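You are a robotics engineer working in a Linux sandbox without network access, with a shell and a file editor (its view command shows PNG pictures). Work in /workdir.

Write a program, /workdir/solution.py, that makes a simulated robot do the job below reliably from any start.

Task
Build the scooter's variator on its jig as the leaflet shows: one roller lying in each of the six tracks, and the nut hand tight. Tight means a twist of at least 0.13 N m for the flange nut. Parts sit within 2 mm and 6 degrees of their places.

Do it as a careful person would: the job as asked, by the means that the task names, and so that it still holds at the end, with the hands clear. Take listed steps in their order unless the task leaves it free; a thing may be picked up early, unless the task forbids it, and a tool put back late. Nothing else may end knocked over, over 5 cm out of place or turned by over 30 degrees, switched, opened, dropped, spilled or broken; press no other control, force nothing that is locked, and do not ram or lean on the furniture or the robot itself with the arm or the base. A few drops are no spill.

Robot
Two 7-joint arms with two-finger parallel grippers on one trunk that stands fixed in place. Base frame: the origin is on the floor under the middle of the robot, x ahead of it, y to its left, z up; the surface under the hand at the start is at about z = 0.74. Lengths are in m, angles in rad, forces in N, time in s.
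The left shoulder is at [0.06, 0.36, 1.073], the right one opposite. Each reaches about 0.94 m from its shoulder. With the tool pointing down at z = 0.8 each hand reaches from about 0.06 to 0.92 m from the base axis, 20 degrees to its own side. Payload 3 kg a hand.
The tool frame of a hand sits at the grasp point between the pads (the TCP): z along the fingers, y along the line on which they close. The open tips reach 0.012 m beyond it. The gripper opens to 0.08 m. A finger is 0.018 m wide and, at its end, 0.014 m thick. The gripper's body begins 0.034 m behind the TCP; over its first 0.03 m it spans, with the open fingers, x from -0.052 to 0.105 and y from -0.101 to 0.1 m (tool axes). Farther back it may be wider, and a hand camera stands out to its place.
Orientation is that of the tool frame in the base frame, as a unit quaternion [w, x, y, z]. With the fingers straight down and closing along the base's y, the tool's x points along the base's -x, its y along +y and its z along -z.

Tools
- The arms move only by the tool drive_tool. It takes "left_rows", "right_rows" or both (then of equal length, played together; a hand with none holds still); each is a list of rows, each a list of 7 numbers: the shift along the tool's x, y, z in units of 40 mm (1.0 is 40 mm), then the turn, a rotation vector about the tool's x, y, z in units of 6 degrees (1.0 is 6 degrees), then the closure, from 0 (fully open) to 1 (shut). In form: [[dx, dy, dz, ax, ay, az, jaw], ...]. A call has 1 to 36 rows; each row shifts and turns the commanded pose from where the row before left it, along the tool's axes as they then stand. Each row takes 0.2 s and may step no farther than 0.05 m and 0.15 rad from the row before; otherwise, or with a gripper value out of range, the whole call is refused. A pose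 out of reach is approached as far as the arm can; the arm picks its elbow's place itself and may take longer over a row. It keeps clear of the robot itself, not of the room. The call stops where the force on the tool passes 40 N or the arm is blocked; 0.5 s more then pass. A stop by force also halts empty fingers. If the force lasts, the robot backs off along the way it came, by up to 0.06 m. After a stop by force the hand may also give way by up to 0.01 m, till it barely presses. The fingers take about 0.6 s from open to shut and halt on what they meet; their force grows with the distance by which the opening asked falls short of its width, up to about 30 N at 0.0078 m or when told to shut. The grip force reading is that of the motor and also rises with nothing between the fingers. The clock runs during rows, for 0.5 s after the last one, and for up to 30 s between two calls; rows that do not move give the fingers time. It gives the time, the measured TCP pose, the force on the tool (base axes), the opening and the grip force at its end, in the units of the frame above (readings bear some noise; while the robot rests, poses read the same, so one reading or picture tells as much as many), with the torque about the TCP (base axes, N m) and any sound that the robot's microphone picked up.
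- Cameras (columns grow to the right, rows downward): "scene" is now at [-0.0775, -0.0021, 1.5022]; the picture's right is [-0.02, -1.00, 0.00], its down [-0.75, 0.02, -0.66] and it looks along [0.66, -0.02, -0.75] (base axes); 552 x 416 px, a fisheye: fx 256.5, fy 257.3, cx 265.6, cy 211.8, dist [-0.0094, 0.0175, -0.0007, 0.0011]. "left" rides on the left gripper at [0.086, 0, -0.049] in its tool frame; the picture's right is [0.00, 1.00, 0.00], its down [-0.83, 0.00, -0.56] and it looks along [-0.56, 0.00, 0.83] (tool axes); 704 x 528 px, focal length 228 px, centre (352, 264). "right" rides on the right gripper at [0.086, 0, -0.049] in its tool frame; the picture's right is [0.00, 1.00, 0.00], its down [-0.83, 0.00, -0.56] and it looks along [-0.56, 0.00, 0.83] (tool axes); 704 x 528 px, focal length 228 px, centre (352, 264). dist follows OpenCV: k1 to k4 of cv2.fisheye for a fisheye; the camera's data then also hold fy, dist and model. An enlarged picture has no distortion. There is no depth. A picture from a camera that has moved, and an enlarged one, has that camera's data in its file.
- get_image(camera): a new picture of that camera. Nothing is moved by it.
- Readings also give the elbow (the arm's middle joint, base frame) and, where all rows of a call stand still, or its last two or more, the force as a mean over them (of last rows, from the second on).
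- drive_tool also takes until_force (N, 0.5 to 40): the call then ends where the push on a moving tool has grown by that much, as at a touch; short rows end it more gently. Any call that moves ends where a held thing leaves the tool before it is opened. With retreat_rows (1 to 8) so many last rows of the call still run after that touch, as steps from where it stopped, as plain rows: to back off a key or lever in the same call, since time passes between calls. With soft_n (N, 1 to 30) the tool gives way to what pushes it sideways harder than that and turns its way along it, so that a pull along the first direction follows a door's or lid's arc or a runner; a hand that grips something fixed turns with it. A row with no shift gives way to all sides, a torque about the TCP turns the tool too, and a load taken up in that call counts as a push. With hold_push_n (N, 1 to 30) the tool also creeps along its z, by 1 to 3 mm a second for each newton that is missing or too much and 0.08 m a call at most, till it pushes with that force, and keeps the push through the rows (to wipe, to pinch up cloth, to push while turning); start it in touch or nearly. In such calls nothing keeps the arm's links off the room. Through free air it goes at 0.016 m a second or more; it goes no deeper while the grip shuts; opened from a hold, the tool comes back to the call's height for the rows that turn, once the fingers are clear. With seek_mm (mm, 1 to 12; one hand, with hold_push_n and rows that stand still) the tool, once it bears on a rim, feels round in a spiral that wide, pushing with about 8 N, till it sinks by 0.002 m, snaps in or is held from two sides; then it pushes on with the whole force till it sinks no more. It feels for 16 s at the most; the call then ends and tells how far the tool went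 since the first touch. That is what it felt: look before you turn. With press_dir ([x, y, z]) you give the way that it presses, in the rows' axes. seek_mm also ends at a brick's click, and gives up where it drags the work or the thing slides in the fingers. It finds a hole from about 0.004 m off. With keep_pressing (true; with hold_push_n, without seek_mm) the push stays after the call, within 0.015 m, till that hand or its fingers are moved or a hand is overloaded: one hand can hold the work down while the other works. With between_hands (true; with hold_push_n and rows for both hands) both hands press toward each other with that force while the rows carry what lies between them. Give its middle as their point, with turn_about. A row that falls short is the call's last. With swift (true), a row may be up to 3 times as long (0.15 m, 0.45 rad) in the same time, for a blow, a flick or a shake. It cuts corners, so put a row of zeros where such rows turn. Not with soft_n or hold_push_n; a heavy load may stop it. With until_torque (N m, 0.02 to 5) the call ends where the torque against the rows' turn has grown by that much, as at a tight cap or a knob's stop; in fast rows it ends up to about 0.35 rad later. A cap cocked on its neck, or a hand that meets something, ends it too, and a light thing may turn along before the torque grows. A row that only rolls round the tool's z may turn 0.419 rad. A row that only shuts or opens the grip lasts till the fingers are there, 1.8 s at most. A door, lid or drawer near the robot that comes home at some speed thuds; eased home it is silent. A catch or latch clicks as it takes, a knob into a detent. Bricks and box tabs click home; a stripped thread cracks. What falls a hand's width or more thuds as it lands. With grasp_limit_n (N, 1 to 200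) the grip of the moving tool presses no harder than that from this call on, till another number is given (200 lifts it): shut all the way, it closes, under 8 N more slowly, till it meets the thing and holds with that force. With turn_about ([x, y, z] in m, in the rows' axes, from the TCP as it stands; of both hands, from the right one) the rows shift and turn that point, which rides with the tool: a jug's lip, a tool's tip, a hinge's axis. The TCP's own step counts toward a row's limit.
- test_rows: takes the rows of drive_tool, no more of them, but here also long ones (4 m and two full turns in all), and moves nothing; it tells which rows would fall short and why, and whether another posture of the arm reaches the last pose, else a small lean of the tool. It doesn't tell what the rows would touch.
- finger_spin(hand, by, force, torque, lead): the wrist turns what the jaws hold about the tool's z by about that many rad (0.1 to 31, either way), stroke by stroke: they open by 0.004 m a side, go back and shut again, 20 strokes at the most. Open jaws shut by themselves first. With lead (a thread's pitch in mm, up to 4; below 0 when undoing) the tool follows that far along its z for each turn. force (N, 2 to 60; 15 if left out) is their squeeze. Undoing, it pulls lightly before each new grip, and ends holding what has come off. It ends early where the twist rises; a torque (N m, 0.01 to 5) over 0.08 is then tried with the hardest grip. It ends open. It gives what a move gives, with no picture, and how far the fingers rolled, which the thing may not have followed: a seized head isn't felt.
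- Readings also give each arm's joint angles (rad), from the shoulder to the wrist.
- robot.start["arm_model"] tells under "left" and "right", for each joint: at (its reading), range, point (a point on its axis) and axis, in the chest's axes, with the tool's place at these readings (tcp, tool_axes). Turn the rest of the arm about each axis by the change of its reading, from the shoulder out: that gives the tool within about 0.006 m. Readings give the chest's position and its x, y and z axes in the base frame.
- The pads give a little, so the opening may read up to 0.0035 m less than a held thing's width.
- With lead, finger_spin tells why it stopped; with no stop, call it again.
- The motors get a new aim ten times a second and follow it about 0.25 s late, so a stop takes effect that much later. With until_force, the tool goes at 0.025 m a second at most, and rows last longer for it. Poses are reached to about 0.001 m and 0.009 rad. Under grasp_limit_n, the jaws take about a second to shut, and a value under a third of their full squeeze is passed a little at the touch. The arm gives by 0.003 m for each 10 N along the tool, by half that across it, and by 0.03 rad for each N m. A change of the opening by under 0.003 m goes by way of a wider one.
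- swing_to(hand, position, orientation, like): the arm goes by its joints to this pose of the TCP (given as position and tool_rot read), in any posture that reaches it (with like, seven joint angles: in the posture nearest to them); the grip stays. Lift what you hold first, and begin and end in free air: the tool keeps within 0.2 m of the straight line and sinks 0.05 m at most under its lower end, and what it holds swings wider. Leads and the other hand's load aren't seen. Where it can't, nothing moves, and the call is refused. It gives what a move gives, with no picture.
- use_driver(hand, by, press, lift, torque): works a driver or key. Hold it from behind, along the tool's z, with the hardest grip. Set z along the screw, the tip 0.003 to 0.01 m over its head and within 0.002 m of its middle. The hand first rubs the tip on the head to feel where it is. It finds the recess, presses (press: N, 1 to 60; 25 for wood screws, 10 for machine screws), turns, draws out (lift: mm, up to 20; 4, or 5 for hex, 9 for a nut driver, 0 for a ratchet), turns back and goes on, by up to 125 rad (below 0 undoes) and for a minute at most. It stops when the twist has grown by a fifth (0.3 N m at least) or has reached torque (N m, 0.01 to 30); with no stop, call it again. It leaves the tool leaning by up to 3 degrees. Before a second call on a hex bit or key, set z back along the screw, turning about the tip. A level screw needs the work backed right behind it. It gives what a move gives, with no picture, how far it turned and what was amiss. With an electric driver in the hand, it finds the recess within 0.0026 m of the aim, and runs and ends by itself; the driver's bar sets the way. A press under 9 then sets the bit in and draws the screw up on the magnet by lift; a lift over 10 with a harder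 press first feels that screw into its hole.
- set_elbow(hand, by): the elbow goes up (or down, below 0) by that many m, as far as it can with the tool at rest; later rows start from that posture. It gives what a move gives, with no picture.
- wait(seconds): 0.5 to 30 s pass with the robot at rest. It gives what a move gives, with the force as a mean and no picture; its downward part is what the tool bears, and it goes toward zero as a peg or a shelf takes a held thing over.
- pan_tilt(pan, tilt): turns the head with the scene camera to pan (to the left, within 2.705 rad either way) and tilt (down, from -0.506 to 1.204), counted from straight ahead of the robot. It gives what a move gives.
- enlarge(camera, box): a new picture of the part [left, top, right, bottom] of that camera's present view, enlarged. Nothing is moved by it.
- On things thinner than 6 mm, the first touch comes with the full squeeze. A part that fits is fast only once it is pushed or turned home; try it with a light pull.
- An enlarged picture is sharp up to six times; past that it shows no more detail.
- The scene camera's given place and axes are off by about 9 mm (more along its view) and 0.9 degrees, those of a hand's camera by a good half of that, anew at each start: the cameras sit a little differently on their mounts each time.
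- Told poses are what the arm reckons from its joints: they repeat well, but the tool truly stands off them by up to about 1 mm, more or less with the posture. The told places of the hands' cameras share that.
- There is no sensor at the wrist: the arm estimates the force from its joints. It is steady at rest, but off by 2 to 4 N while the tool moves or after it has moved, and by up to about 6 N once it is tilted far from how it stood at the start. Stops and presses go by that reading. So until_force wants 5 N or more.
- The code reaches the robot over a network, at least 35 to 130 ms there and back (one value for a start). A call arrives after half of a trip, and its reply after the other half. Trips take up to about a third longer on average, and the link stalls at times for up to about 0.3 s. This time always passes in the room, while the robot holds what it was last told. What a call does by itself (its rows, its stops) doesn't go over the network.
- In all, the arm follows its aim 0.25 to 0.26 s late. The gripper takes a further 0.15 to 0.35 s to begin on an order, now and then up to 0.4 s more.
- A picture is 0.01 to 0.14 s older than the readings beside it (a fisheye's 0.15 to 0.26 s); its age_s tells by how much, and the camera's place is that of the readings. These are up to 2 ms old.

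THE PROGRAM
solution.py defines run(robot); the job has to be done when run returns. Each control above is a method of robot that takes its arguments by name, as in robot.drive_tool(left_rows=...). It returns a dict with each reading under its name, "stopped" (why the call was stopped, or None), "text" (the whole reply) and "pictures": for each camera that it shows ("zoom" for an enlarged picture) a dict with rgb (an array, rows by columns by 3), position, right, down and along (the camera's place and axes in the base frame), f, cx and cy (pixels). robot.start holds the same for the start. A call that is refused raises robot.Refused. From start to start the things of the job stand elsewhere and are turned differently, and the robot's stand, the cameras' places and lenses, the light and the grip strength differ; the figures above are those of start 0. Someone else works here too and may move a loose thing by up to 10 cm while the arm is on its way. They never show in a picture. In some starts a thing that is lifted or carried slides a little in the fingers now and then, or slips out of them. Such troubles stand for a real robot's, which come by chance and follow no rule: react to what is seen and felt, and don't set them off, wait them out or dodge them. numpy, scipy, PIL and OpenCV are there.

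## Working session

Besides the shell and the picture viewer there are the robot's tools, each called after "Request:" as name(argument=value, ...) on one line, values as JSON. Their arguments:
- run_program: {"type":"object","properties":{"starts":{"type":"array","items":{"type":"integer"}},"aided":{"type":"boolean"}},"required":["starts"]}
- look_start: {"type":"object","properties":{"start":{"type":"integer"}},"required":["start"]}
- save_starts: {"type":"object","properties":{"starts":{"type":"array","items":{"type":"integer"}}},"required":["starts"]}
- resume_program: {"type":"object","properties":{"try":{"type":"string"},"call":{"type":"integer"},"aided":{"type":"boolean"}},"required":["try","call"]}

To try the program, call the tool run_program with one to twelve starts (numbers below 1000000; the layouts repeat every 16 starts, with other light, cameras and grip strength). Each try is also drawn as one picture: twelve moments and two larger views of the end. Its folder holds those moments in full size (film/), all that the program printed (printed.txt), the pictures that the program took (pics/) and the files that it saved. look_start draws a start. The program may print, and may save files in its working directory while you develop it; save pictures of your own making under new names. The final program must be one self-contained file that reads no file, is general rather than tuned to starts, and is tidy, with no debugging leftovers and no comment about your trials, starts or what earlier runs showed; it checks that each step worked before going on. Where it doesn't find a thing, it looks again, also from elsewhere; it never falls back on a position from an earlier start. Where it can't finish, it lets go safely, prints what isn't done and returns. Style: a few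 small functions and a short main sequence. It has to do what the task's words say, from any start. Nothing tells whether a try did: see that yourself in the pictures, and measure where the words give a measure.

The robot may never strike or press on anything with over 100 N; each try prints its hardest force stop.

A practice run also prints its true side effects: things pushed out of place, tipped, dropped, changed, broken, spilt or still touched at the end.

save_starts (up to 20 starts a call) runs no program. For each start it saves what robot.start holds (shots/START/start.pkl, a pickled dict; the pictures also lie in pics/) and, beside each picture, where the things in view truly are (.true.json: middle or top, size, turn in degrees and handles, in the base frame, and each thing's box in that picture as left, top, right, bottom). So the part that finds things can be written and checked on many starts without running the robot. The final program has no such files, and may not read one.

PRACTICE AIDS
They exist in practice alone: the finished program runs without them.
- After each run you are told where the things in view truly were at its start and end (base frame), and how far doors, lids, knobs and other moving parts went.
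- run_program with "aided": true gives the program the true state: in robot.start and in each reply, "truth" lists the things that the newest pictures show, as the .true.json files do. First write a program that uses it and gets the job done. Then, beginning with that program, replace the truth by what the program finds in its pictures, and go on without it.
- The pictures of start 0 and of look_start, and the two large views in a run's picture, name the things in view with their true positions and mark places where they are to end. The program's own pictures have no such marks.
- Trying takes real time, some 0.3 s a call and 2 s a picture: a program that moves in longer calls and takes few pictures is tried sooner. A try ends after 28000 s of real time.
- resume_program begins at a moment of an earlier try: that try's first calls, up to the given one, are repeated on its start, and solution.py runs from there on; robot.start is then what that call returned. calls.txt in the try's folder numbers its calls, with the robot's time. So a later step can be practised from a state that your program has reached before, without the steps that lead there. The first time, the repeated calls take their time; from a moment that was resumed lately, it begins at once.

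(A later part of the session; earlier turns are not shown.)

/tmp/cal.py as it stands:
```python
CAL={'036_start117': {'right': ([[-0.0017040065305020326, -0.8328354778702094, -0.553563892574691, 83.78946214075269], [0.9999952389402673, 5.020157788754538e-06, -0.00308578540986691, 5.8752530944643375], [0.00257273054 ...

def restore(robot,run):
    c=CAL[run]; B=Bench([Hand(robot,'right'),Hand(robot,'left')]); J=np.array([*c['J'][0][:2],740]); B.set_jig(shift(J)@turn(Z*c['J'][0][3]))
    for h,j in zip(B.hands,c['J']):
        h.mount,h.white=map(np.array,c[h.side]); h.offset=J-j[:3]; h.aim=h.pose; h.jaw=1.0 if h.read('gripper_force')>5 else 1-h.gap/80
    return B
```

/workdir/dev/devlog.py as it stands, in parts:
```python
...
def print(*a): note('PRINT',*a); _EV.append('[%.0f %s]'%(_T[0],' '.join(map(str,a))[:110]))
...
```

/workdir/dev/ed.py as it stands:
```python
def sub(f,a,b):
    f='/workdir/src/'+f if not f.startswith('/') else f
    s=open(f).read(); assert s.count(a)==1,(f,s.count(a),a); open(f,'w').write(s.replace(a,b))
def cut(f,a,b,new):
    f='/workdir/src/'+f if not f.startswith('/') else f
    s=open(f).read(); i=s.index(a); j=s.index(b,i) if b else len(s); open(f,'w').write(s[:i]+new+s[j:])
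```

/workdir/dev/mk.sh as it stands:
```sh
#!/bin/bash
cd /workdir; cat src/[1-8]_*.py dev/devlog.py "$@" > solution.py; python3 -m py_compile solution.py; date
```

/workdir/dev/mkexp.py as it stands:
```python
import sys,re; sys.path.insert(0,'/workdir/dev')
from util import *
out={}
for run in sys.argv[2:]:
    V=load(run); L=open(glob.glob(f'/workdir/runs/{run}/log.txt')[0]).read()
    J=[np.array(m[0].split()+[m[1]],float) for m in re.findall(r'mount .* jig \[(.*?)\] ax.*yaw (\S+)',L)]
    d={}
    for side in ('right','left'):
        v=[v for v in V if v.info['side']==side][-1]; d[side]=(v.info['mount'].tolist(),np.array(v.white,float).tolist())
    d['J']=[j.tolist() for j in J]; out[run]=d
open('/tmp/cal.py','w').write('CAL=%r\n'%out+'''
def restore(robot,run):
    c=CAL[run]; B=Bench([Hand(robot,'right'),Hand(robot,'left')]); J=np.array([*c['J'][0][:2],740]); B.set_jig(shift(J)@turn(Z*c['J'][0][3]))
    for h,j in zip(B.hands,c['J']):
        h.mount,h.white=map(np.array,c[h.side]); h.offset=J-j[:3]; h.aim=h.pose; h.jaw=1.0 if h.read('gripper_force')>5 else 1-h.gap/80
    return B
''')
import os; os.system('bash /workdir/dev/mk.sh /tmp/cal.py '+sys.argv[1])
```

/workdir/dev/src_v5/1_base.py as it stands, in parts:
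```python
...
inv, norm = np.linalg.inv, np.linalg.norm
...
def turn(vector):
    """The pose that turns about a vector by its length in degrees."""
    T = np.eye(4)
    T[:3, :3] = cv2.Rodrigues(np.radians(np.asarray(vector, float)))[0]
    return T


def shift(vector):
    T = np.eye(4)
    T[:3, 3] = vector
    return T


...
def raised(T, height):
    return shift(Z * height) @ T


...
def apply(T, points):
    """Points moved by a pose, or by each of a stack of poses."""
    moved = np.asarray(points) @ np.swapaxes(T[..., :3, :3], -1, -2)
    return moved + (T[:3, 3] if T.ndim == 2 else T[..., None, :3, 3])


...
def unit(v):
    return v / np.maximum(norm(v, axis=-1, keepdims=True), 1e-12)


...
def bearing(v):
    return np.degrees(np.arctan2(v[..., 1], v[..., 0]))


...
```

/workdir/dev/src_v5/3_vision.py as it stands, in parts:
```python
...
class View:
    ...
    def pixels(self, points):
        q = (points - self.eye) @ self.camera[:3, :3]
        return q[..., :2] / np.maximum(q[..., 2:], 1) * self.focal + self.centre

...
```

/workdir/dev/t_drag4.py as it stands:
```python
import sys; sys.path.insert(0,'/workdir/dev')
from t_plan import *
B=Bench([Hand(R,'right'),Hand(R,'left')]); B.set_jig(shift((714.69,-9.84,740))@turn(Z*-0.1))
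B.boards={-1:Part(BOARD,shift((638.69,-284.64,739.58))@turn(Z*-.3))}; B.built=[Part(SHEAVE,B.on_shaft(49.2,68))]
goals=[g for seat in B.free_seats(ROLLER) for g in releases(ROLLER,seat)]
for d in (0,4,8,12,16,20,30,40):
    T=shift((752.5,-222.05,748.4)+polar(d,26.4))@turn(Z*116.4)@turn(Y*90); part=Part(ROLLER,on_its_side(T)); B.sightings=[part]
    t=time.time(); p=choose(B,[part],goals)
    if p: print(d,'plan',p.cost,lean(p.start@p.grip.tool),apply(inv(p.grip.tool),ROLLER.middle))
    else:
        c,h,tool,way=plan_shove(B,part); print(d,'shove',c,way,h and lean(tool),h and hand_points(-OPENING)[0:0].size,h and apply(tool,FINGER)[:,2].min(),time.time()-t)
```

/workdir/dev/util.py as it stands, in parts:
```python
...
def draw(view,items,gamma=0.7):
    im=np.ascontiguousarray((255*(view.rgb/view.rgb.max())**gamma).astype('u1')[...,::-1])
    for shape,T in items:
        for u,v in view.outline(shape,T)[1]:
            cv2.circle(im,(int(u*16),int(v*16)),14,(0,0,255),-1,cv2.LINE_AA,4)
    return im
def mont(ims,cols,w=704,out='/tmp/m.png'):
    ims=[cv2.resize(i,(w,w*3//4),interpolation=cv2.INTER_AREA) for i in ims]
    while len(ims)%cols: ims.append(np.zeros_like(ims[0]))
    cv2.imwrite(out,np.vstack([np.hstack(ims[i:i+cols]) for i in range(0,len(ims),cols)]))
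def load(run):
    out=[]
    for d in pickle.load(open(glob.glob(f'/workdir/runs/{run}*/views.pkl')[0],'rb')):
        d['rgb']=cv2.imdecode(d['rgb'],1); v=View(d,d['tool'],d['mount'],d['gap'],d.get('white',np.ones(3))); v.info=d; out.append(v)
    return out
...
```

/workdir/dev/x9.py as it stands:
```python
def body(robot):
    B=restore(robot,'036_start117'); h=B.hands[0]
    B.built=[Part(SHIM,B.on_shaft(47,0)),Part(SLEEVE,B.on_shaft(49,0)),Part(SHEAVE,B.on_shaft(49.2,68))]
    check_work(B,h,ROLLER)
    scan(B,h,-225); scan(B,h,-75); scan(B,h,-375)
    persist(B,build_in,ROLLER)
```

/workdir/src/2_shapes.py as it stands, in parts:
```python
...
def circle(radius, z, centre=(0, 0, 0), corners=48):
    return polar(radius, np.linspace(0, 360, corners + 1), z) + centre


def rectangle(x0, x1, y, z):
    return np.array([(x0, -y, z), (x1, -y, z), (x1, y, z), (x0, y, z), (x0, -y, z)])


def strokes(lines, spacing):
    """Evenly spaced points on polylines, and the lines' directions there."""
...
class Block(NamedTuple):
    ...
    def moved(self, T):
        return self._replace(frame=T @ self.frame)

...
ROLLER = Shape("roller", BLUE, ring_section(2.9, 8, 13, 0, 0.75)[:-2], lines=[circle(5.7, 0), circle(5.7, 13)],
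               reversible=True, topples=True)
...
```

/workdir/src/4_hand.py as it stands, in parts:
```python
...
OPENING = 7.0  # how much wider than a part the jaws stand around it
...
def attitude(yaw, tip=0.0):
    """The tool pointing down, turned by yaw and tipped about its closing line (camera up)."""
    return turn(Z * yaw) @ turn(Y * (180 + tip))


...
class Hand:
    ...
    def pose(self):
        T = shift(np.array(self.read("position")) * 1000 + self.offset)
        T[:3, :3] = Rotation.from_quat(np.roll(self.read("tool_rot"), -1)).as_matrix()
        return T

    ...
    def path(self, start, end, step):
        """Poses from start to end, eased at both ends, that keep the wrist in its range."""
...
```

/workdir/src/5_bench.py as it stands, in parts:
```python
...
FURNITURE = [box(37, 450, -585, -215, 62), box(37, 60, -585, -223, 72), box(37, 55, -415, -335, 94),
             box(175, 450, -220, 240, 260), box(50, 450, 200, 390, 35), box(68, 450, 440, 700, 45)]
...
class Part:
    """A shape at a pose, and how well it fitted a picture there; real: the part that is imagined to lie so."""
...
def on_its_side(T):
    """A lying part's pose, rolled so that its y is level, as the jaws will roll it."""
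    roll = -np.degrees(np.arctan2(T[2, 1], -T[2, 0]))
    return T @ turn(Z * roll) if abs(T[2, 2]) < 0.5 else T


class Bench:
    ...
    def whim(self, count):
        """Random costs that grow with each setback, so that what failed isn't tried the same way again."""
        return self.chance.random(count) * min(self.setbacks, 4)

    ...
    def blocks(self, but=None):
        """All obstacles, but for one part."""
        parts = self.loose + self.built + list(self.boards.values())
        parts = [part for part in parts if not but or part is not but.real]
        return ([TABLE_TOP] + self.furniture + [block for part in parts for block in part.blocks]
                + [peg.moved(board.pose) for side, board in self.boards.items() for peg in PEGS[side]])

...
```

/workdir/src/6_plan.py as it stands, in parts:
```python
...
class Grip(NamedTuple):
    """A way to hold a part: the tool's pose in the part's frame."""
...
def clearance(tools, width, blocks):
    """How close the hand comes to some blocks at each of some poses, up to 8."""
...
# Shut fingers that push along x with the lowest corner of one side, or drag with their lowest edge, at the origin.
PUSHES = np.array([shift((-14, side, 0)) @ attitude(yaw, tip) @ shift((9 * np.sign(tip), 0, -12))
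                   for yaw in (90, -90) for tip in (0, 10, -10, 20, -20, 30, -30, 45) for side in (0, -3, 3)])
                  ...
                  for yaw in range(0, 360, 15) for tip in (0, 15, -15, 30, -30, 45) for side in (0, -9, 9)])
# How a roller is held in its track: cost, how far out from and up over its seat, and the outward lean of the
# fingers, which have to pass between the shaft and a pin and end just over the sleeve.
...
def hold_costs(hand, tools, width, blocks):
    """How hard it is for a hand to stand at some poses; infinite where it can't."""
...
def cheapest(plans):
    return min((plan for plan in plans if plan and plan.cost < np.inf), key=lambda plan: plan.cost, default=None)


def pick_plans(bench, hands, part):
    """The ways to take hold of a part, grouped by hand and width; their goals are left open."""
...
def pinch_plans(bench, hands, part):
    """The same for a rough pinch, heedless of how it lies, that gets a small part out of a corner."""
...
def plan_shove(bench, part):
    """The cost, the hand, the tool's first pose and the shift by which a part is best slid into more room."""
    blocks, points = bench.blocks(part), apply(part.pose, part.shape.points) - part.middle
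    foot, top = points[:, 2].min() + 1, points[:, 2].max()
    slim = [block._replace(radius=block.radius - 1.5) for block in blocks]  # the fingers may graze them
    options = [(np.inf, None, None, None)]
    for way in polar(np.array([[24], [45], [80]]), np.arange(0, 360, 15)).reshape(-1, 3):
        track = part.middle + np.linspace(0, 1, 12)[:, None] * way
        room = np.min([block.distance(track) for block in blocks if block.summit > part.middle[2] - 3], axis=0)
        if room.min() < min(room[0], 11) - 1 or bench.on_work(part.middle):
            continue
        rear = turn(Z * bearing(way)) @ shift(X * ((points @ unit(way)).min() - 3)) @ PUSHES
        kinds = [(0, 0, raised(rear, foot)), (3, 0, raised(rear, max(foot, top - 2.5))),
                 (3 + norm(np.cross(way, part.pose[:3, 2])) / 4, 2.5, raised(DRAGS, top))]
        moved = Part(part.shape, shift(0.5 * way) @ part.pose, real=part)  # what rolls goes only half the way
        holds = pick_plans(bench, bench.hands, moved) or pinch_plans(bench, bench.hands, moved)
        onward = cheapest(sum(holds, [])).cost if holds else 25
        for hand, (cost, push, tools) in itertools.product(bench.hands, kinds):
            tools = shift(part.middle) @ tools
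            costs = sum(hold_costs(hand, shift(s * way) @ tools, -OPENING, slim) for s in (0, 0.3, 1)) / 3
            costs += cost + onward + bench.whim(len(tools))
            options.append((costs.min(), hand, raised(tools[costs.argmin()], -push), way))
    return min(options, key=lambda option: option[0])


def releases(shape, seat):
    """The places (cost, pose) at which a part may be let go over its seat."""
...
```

View /tmp/m.png

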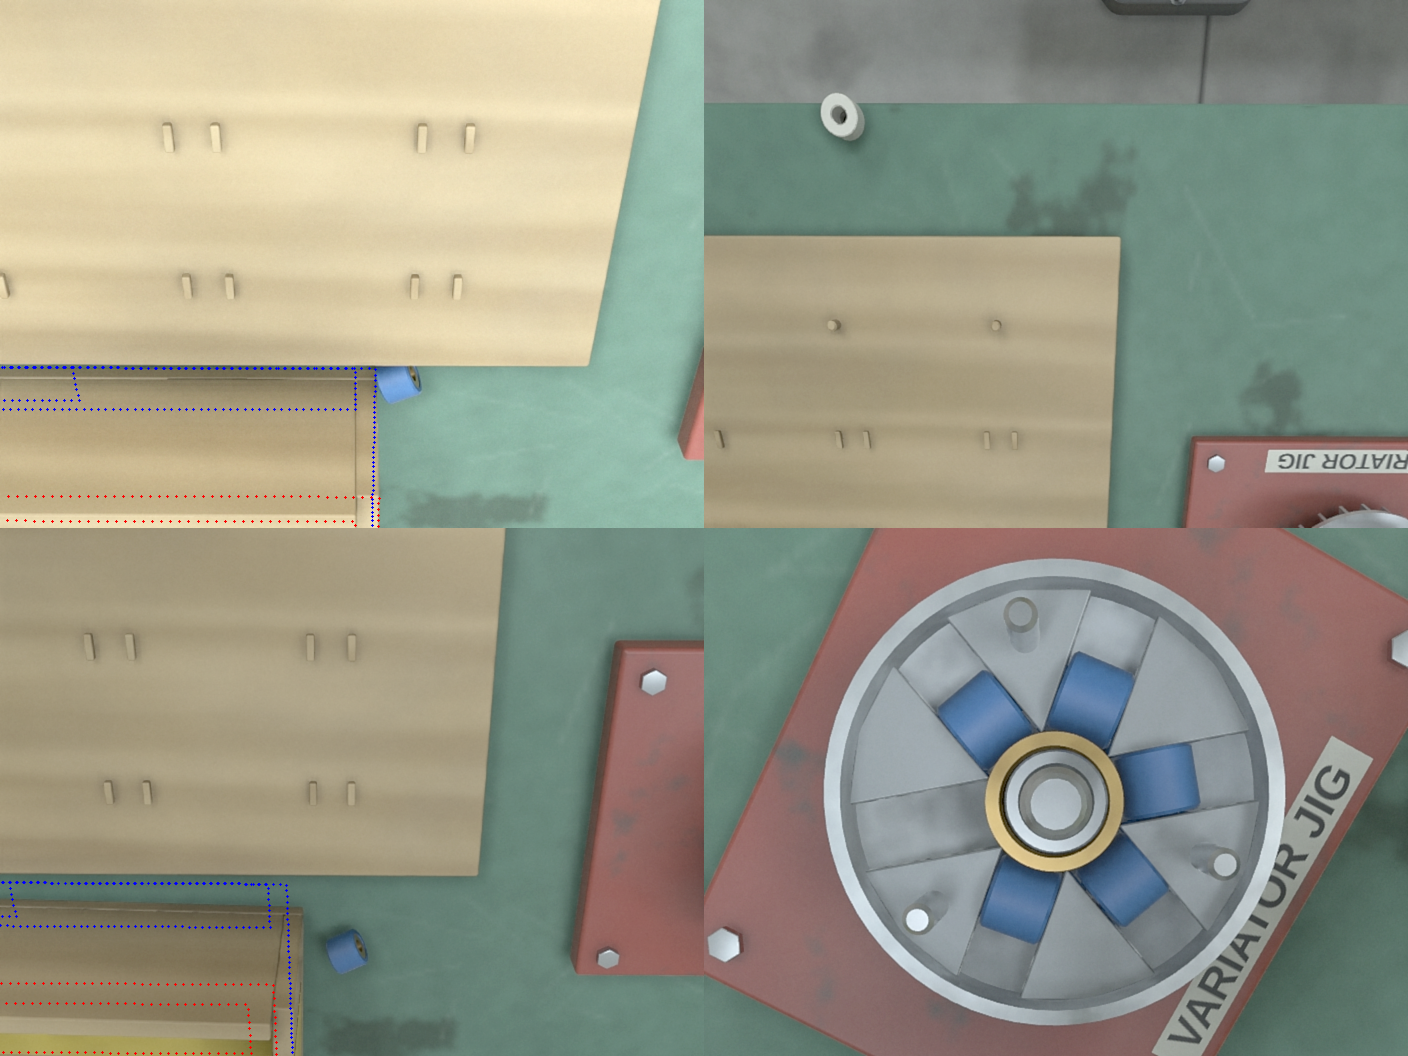

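View /workdir/runs/039_start117/film.png

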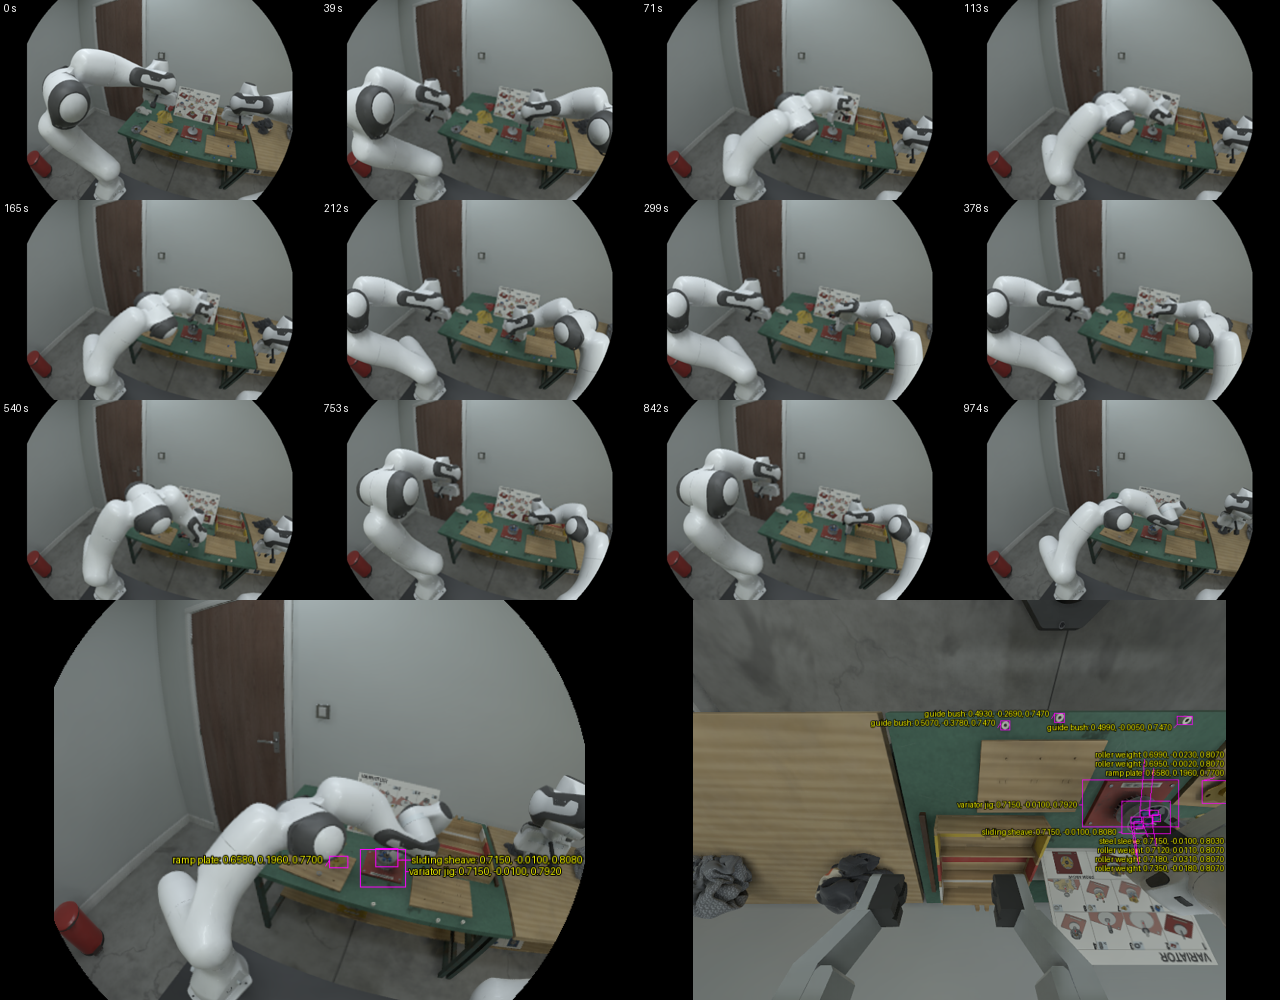

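```bash
cd /workdir && grep -E "look .*scan" runs/039_start117/log.txt | cut -c1-100 | tail -16; python3 - <<'E'
import sys; sys.path.insert(0,'/workdir/dev')
from util import *
V=load('039_start117'); J=shift((714.69,-9.84,740))@turn(Z*-0.1)
ims=[]
for i in (8,10,11,15):
    v=V[i]; im=draw(v,[])
    for b in FURNITURE[:4]:
        b=b.moved(J); hx,hy=b.half
        for z in (0,b.top):
            P=apply(b.frame,strokes([rectangle(-hx,hx,hy,z)],2)[0])
            for u,w in v.pixels(P):
                if 0<u<704 and 0<w<528: cv2.circle(im,(int(u),int(w)),1,(0,0,255) if z else (255,0,0),-1)
    ims.append(im)
mont(ims,2)
E
```

```text
 630.9 c22     look 9 right scan [ 574.4  -176.05  740.  ] 125
 630.9 c23     look 10 right scan [ 724.4  -176.31  740.  ] 125
 661.7 c33     look 12 right scan [ 574.36 -197.56  740.  ] 125
 661.7 c34     look 13 right scan [ 724.36 -197.82  740.  ] 125
 696.0 c46     look 16 right scan [ 574.36 -198.36  740.  ] 125
 696.0 c47     look 17 right scan [ 724.36 -198.62  740.  ] 125
 729.9 c59     look 20 right scan [ 574.37 -195.06  740.  ] 125
 729.9 c60     look 21 right scan [ 724.37 -195.32  740.  ] 125
 759.8 c70     look 24 right scan [ 574.36 -196.66  740.  ] 125
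 759.8 c71     look 25 right scan [ 724.36 -196.92  740.  ] 125
 794.1 c83     look 28 right scan [ 574.36 -196.56  740.  ] 125
 794.1 c84     look 29 right scan [ 724.36 -196.82  740.  ] 125
 826.8 c95     look 32 right scan [ 574.36 -198.29  740.  ] 125
 826.8 c96     look 33 right scan [ 724.36 -198.55  740.  ] 125
 891.3 c122    look 38 left scan [574.74  21.47 740.  ] 125
 891.3 c123    look 39 left scan [724.74  21.21 740.  ] 125
```

View /tmp/m.png

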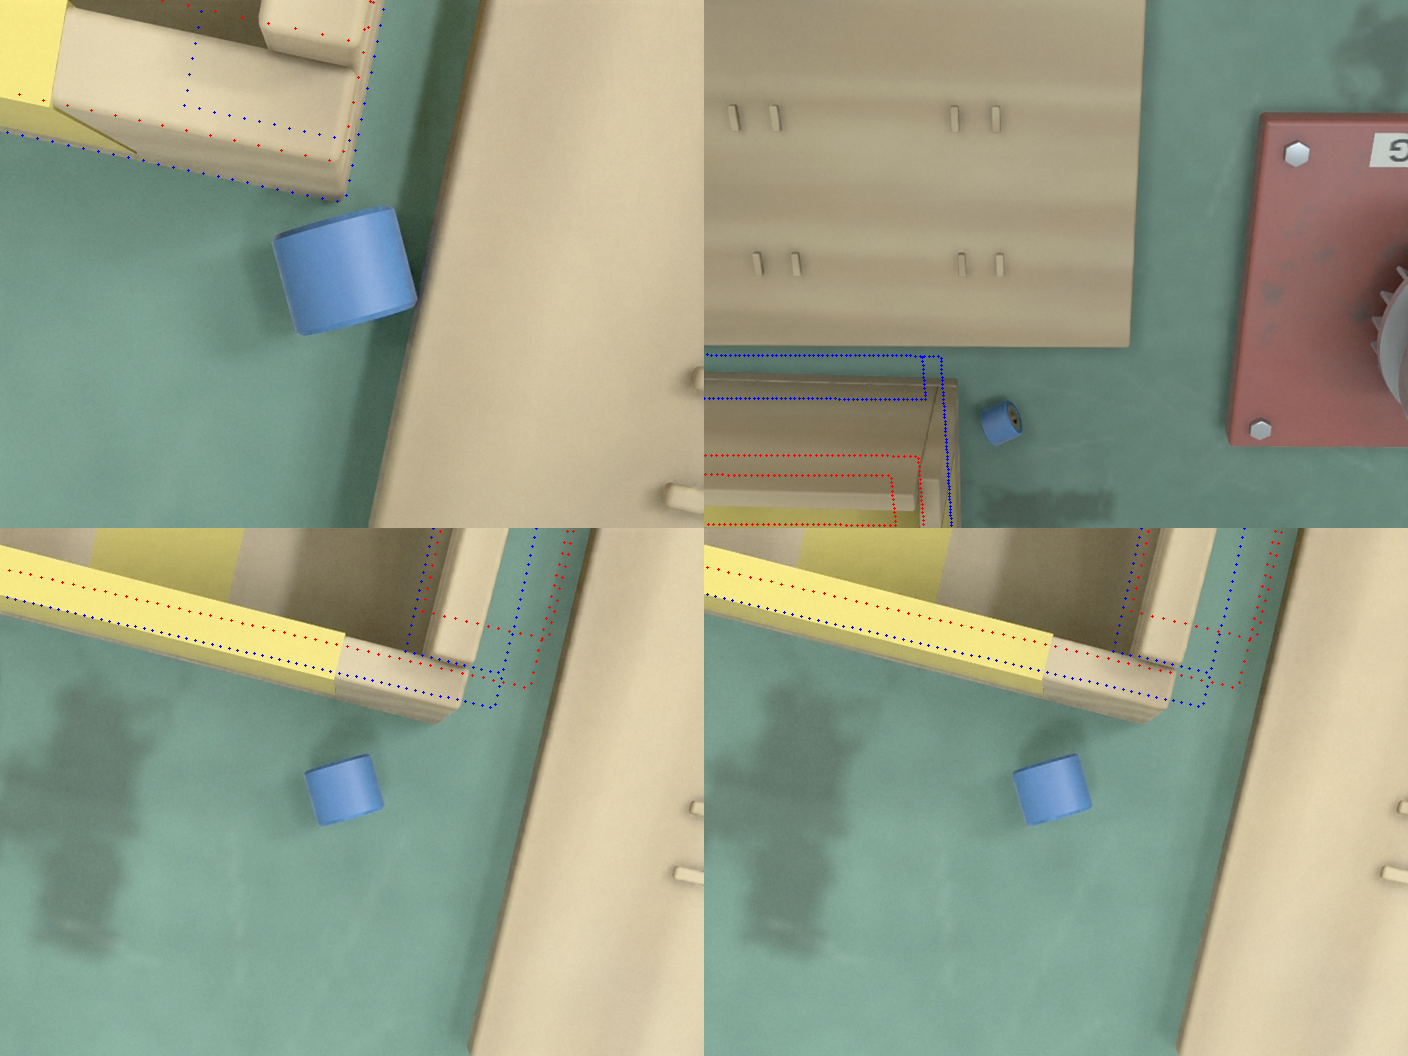

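```bash
cd /workdir && python3 - <<'E'
import sys; sys.path.insert(0,'dev')
from ed import *
sub('6_plan.py',"""    slim = [block._replace(radius=block.radius - 1.5) for block in blocks]  # the fingers may graze them
""","")
cut('6_plan.py',"PUSHES = np.array(","# How a roller is held",'''PUSHES = [Grip(shift((-14, side, 0)) @ attitude(yaw, tip) @ shift((9 * np.sign(tip), 0, -12)), 0, abs(side) / 7)
          for yaw in (90, -90) for tip in (0, 10, -10, 20, -20, 30, -30, 45) for side in (0, -3, 3, -5, 5, -7, 7)]
DRAGS = [Grip(attitude(yaw, tip) @ shift((9 * np.sign(tip), side, -12)), 0, 0)
         for yaw in range(0, 360, 15) for tip in (0, 15, -15, 30, -30, 45) for side in (0, -9, 9)]
''')
cut('6_plan.py',"        rear = turn(Z * bearing(way))","    return min(options, key=lambda option: option[0])\n\n\ndef releases",'''        rear = turn(Z * bearing(way)) @ shift(X * ((points @ unit(way)).min() - 3))
        kinds = [(0, 0, raised(rear, foot), PUSHES), (3, 0, raised(rear, max(foot, top - 2.5)), PUSHES),
                 (3 + norm(np.cross(way, part.pose[:3, 2])) / 4, 2.5, shift(Z * top), DRAGS)]
        moved = Part(part.shape, shift(0.4 * way) @ part.pose, real=part)  # what rolls goes only part of the way
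        holds = pick_plans(bench, bench.hands, moved) or pinch_plans(bench, bench.hands, moved)
        onward = cheapest(sum(holds, [])).cost if holds else 25
        for hand, (cost, push, place, grips) in itertools.product(bench.hands, kinds):
            tools = shift(part.middle) @ place @ np.array([grip.tool for grip in grips])
            costs = np.max([hold_costs(hand, shift(s * unit(way)) @ tools, -OPENING, blocks)
                            for s in (0, 4, 8, 13, 20, norm(way) / 2, norm(way))], axis=0)
            costs += cost + onward + bench.whim(len(tools)) + [grip.cost for grip in grips]
            options.append((costs.min(), hand, raised(tools[costs.argmin()], -push), way))
''')
E
cat >> dev/t_drag4.py <<'E'
T=shift((752.5,-222.05,748.4))@turn(Z*116.4)@turn(Y*90); part=Part(ROLLER,on_its_side(T)); B.sightings=[part]
c,h,tool,way=plan_shove(B,part); print([round(clearance((shift(s*unit(way))@tool)[None],-OPENING,B.blocks(part)[1:7])[0],1) for s in range(0,30,2)])
print(apply(inv(turn(Z*bearing(way))),apply(tool,[-9,0,12])-part.middle))
E
sed -i 's/for d in (0,4,8,12,16,20,30,40)/for d in (0,)/' dev/t_drag4.py; export OMP_NUM_THREADS=1; python3 dev/t_drag4.py
```

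```text
import 0.5849051475524902 {'dark shim': 66, 'bright washer': 76, 'steel sleeve': 170, 'sliding sheave': 44, 'ramp plate': 328, 'guide bush': 637, 'flange nut': 400, 'pin': 55, 'roller': 180}
0 shove 10.315132585925884 [69.28 40.    0.  ] 45/45 0 753.9 5.644497394561768
[np.float64(8.0), np.float64(6.9), np.float64(5.2), np.float64(3.6), np.float64(2.7), np.float64(3.1), np.float64(2.6), np.float64(3.0), np.float64(2.7), np.float64(2.8), np.float64(2.8), np.float64(2.7), np.float64(3.1), np.float64(2.6), np.float64(3.0)]
[-25.32   7.     5.5 ]
```

```bash
cd /workdir && sed -i 's/    persist(B,build_in,ROLLER)/    h=fetch(B,ROLLER,[p for s in B.free_seats(ROLLER) for p in releases(ROLLER,s)]).hand; put_away(B,h); scan(B,B.hands[0],-190,10)/' dev/x9.py && python3 dev/mkexp.py dev/x9.py 036_start117
```

```text
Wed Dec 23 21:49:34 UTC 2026
```

Request:
resume_program(try="036_start117", call=342)

```text
start 117: the program ran to its end; ended at 649 s after 29 calls; force stops 0; side effects: va roller3 is still touched; picture: runs/040_start117/film.png
truly, at the start (base frame, m): dark shim middle [0.576, 0.369, 0.763], turned -95.0 degrees; steel sleeve middle [0.664, 0.109, 0.754], turned -98.0 degrees; sliding sheave middle [0.566, 0.456, 0.759], turned 163.0 degrees; ramp plate middle [0.658, 0.196, 0.77], turned -95.0 degrees; bright washer middle [0.565, 0.239, 0.763], turned -95.0 degrees; roller weight middle [0.618, -0.02, 0.748], turned -26.0 degrees; roller weight middle [0.548, -0.372, 0.76], turned -48.0 degrees; roller weight middle [0.648, -0.349, 0.76], turned 177.0 degrees; roller weight middle [0.75, -0.216, 0.748], turned -153.0 degrees; roller weight middle [0.507, -0.226, 0.748], turned 7.0 degrees; roller weight middle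 [0.71, -0.422, 0.76], turned 6.0 degrees; guide bush middle [0.493, -0.269, 0.747], turned 57.0 degrees; guide bush middle [0.499, -0.005, 0.747], turned -47.0 degrees; guide bush middle [0.507, -0.378, 0.747], turned -116.0 degrees; flange nut middle [0.705, 0.414, 0.75], turned 176.0 degrees; roller board middle [0.64, -0.285, 0.749], turned -90.0 degrees
truly, at the end (base frame, m): steel sleeve middle [0.715, -0.01, 0.803], turned -81.0 degrees; sliding sheave middle [0.715, -0.01, 0.808], turned 158.0 degrees; ramp plate middle [0.658, 0.196, 0.77], turned -95.0 degrees; bright washer middle [0.565, 0.239, 0.763], turned -95.0 degrees; roller weight middle [0.712, 0.011, 0.807], turned 98.0 degrees; roller weight middle [0.718, -0.031, 0.807], turned -84.0 degrees; roller weight middle [0.695, -0.002, 0.807], turned -22.0 degrees; roller weight middle [0.77, -0.212, 0.748], turned 12.0 degrees; roller weight middle [0.735, -0.018, 0.807], turned -23.0 degrees; roller weight middle [0.699, -0.023, 0.807], turned -141.0 degrees; guide bush middle [0.493, -0.269, 0.747], turned 57.0 degrees; guide bush middle [0.499, -0.005, 0.747], turned -47.0 degrees; roller board middle [0.64, -0.285, 0.749], turned -90.0 degrees; variator jig middle [0.715, -0.01, 0.792], turned -90.0 degrees; cloth tote middle [0.95, -0.385, 0.786], turned -90.0 degrees; variator leaflet middle [1.0, 0.003, 0.873], turned -91.0 degrees
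sim 649 real 79 cpu 13 shove stage-roller                                                                                                                                                                                                                                               ~~~~~^^^^^^^^^
  File "solution.py", line 1325, in pick
    raise Mishap(f"the fingers missed the {shape.name}")
<run_path>.Mishap: the fingers missed the roller
```

```bash
cd /workdir && grep -vE "fit |look " runs/040_start117/log.txt | sed 's/np.float64//; s/array//' | cut -c1-235 | sed -n 12,32p; python3 - <<'E'
import sys; sys.path.insert(0,'/workdir/dev')
from util import *
V=load('040_start117'); J=shift((714.69,-9.84,740))@turn(Z*-0.1)
ims=[]
for i in (10,11):
    v=V[i]; im=draw(v,[])
    for b in FURNITURE[:4]:
        b=b.moved(J); hx,hy=b.half
        for z in (0,b.top):
            P=apply(b.frame,strokes([rectangle(-hx,hx,hy,z)],2)[0])
            for u,w in v.pixels(P):
                if 0<u<704 and 0<w<528: cv2.circle(im,(int(u),int(w)),1,(0,0,255) if z else (255,0,0),-1)
    ims.append(im)
mont(ims,2)
E
```

```text
 602.8 c16   inspect roller 0.71 [ 752.62 -222.28  748.42] ax[-0.44  0.9   0.  ] yaw 116.3 moved [0.96 0.26 0.45]
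 602.8 c16   CHOOSE cpu 0.17 None
 602.8 c16   SHOVE 6.70 10.22 [69.28 40.    0.  ] lean 45 tip 45
 613.4 c17       r travel<shove<fetch 11 [ 723.4 -220.9  799.3] err [0.16 0.32 0.48] 0.4 gap 0.0 F [ 0.  -1.1 -0.2] Mz 0.04 st 0.47 q -12 -55 45 -55 30 46 m-51  
 615.5 c18       r feel<shove<fetch 8 [ 723.3 -221.1  768.3] err [ 0.06  0.12 -0.52] 0.4 gap 0.0 F [-1.1 -0.8  0.1] Mz 0.12 st 0.49 q -13 -56 43 -53 30 50 m-49  
 621.5 c19       r shove<fetch<body 27 [ 793.1 -180.9  767.5] err [ 0.57  0.32 -1.32] 0.3 gap 0.0 F [ 0.2 -0.4 -0.4] Mz 0.10 st 0.39 q -9 -49 52 -63 28 63 m-60  
 623.1 c20       r move<shove<fetch 5 [ 791.1 -182.   808.4] err [ 1.17  0.72 -0.42] 0.4 gap 0.0 F [-1.  -2.2 -0.9] Mz 0.11 st 0.38 q -9 -49 53 -64 28 57 m-62  
 630.6 c21       r travel<scan<find 35 [ 622.9 -180.7  980. ] err [ 0.91  0.58 -0.36] 0.2 gap 79.8 F [-1.5  0.4  1.7] Mz -0.05 st 0.00 q -7 6 65 14 23 18 m15  
 630.6 c23   scan -166.62 cpu 0.17 [('roller', 0.62, 758, -214, 748)]
 630.6 c23   CHOOSE cpu 2.69 ('right', (29.0), ([ 757.61, -213.52,  748.01]), True)
 639.2 c24       r travel<inspect<fetch 21 [ 751.6 -154.1  836.8] err [ 0.46 -0.01 -0.55] 0.3 gap 23.7 F [-1.2  0.1  1.2] Mz 0.12 st 0.05 q -2 -27 60 -65 23 50 m-64  
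 639.2 c25   inspect roller 0.70 [ 760.58 -219.93  748.2 ] ax[-0.34  0.94  0.  ] yaw 109.7 moved [ 0.77 -0.29  0.22]
 639.2 c25   PICK roller right cost 16.65 w 17.00 lean 21 tip 15 -> lean 14 tip 14 goal [569.09   2.15 748.5 ] ax[0.87 0.5  0.  ] yaw -60.0 held [-0. -0. 14.] gz 8.5
 644.3 c26       r travel<pick<pick 21 [ 769.9 -207.4  795.2] err [ 0.33  0.42 -0.  ] 0.2 gap 23.7 F [-0.4  0.8 -0.3] Mz -0.07 st 0.67 q 2 -17 76 -81 15 65 m-82  
 646.4 c27       r feel<pick<pick 8 [ 761.1 -208.9  761.4] err [0.12 0.6  0.09] 0.2 gap 23.7 F [-0.9  0.5 -0.9] Mz -0.04 st 0.58 q 2 -17 72 -80 14 66 m-81  
 647.4 c28       r set_gap<pick<pick 1 [ 763.3 -206.6  769. ] err [2.32 2.9  7.69] 0.5 gap 0.0 F [-0.2  1.2 13.1] Mz -0.06 st 0.58 q 2 -17 73 -80 14 65 m-81  
 649.0 c29       r set_gap<pick<pick 1 [ 763.8 -206.4  770.1] err [2.82 3.1  8.79] 0.5 gap 23.9 F [ 0.5 -0.4  3.4] Mz -0.02 st 0.58 q 2 -17 73 -80 14 65 m-81  
 649.0 c29   Traceback (most recent call last):
  File "solution.py", line 1705, in run
    try: (body if 'body' in globals() else _run)(robot)
         ~~~~~~~~~~~~~~~~~~~~~~~~~~~~~~~~~~~~~~~^^^^^^^
```

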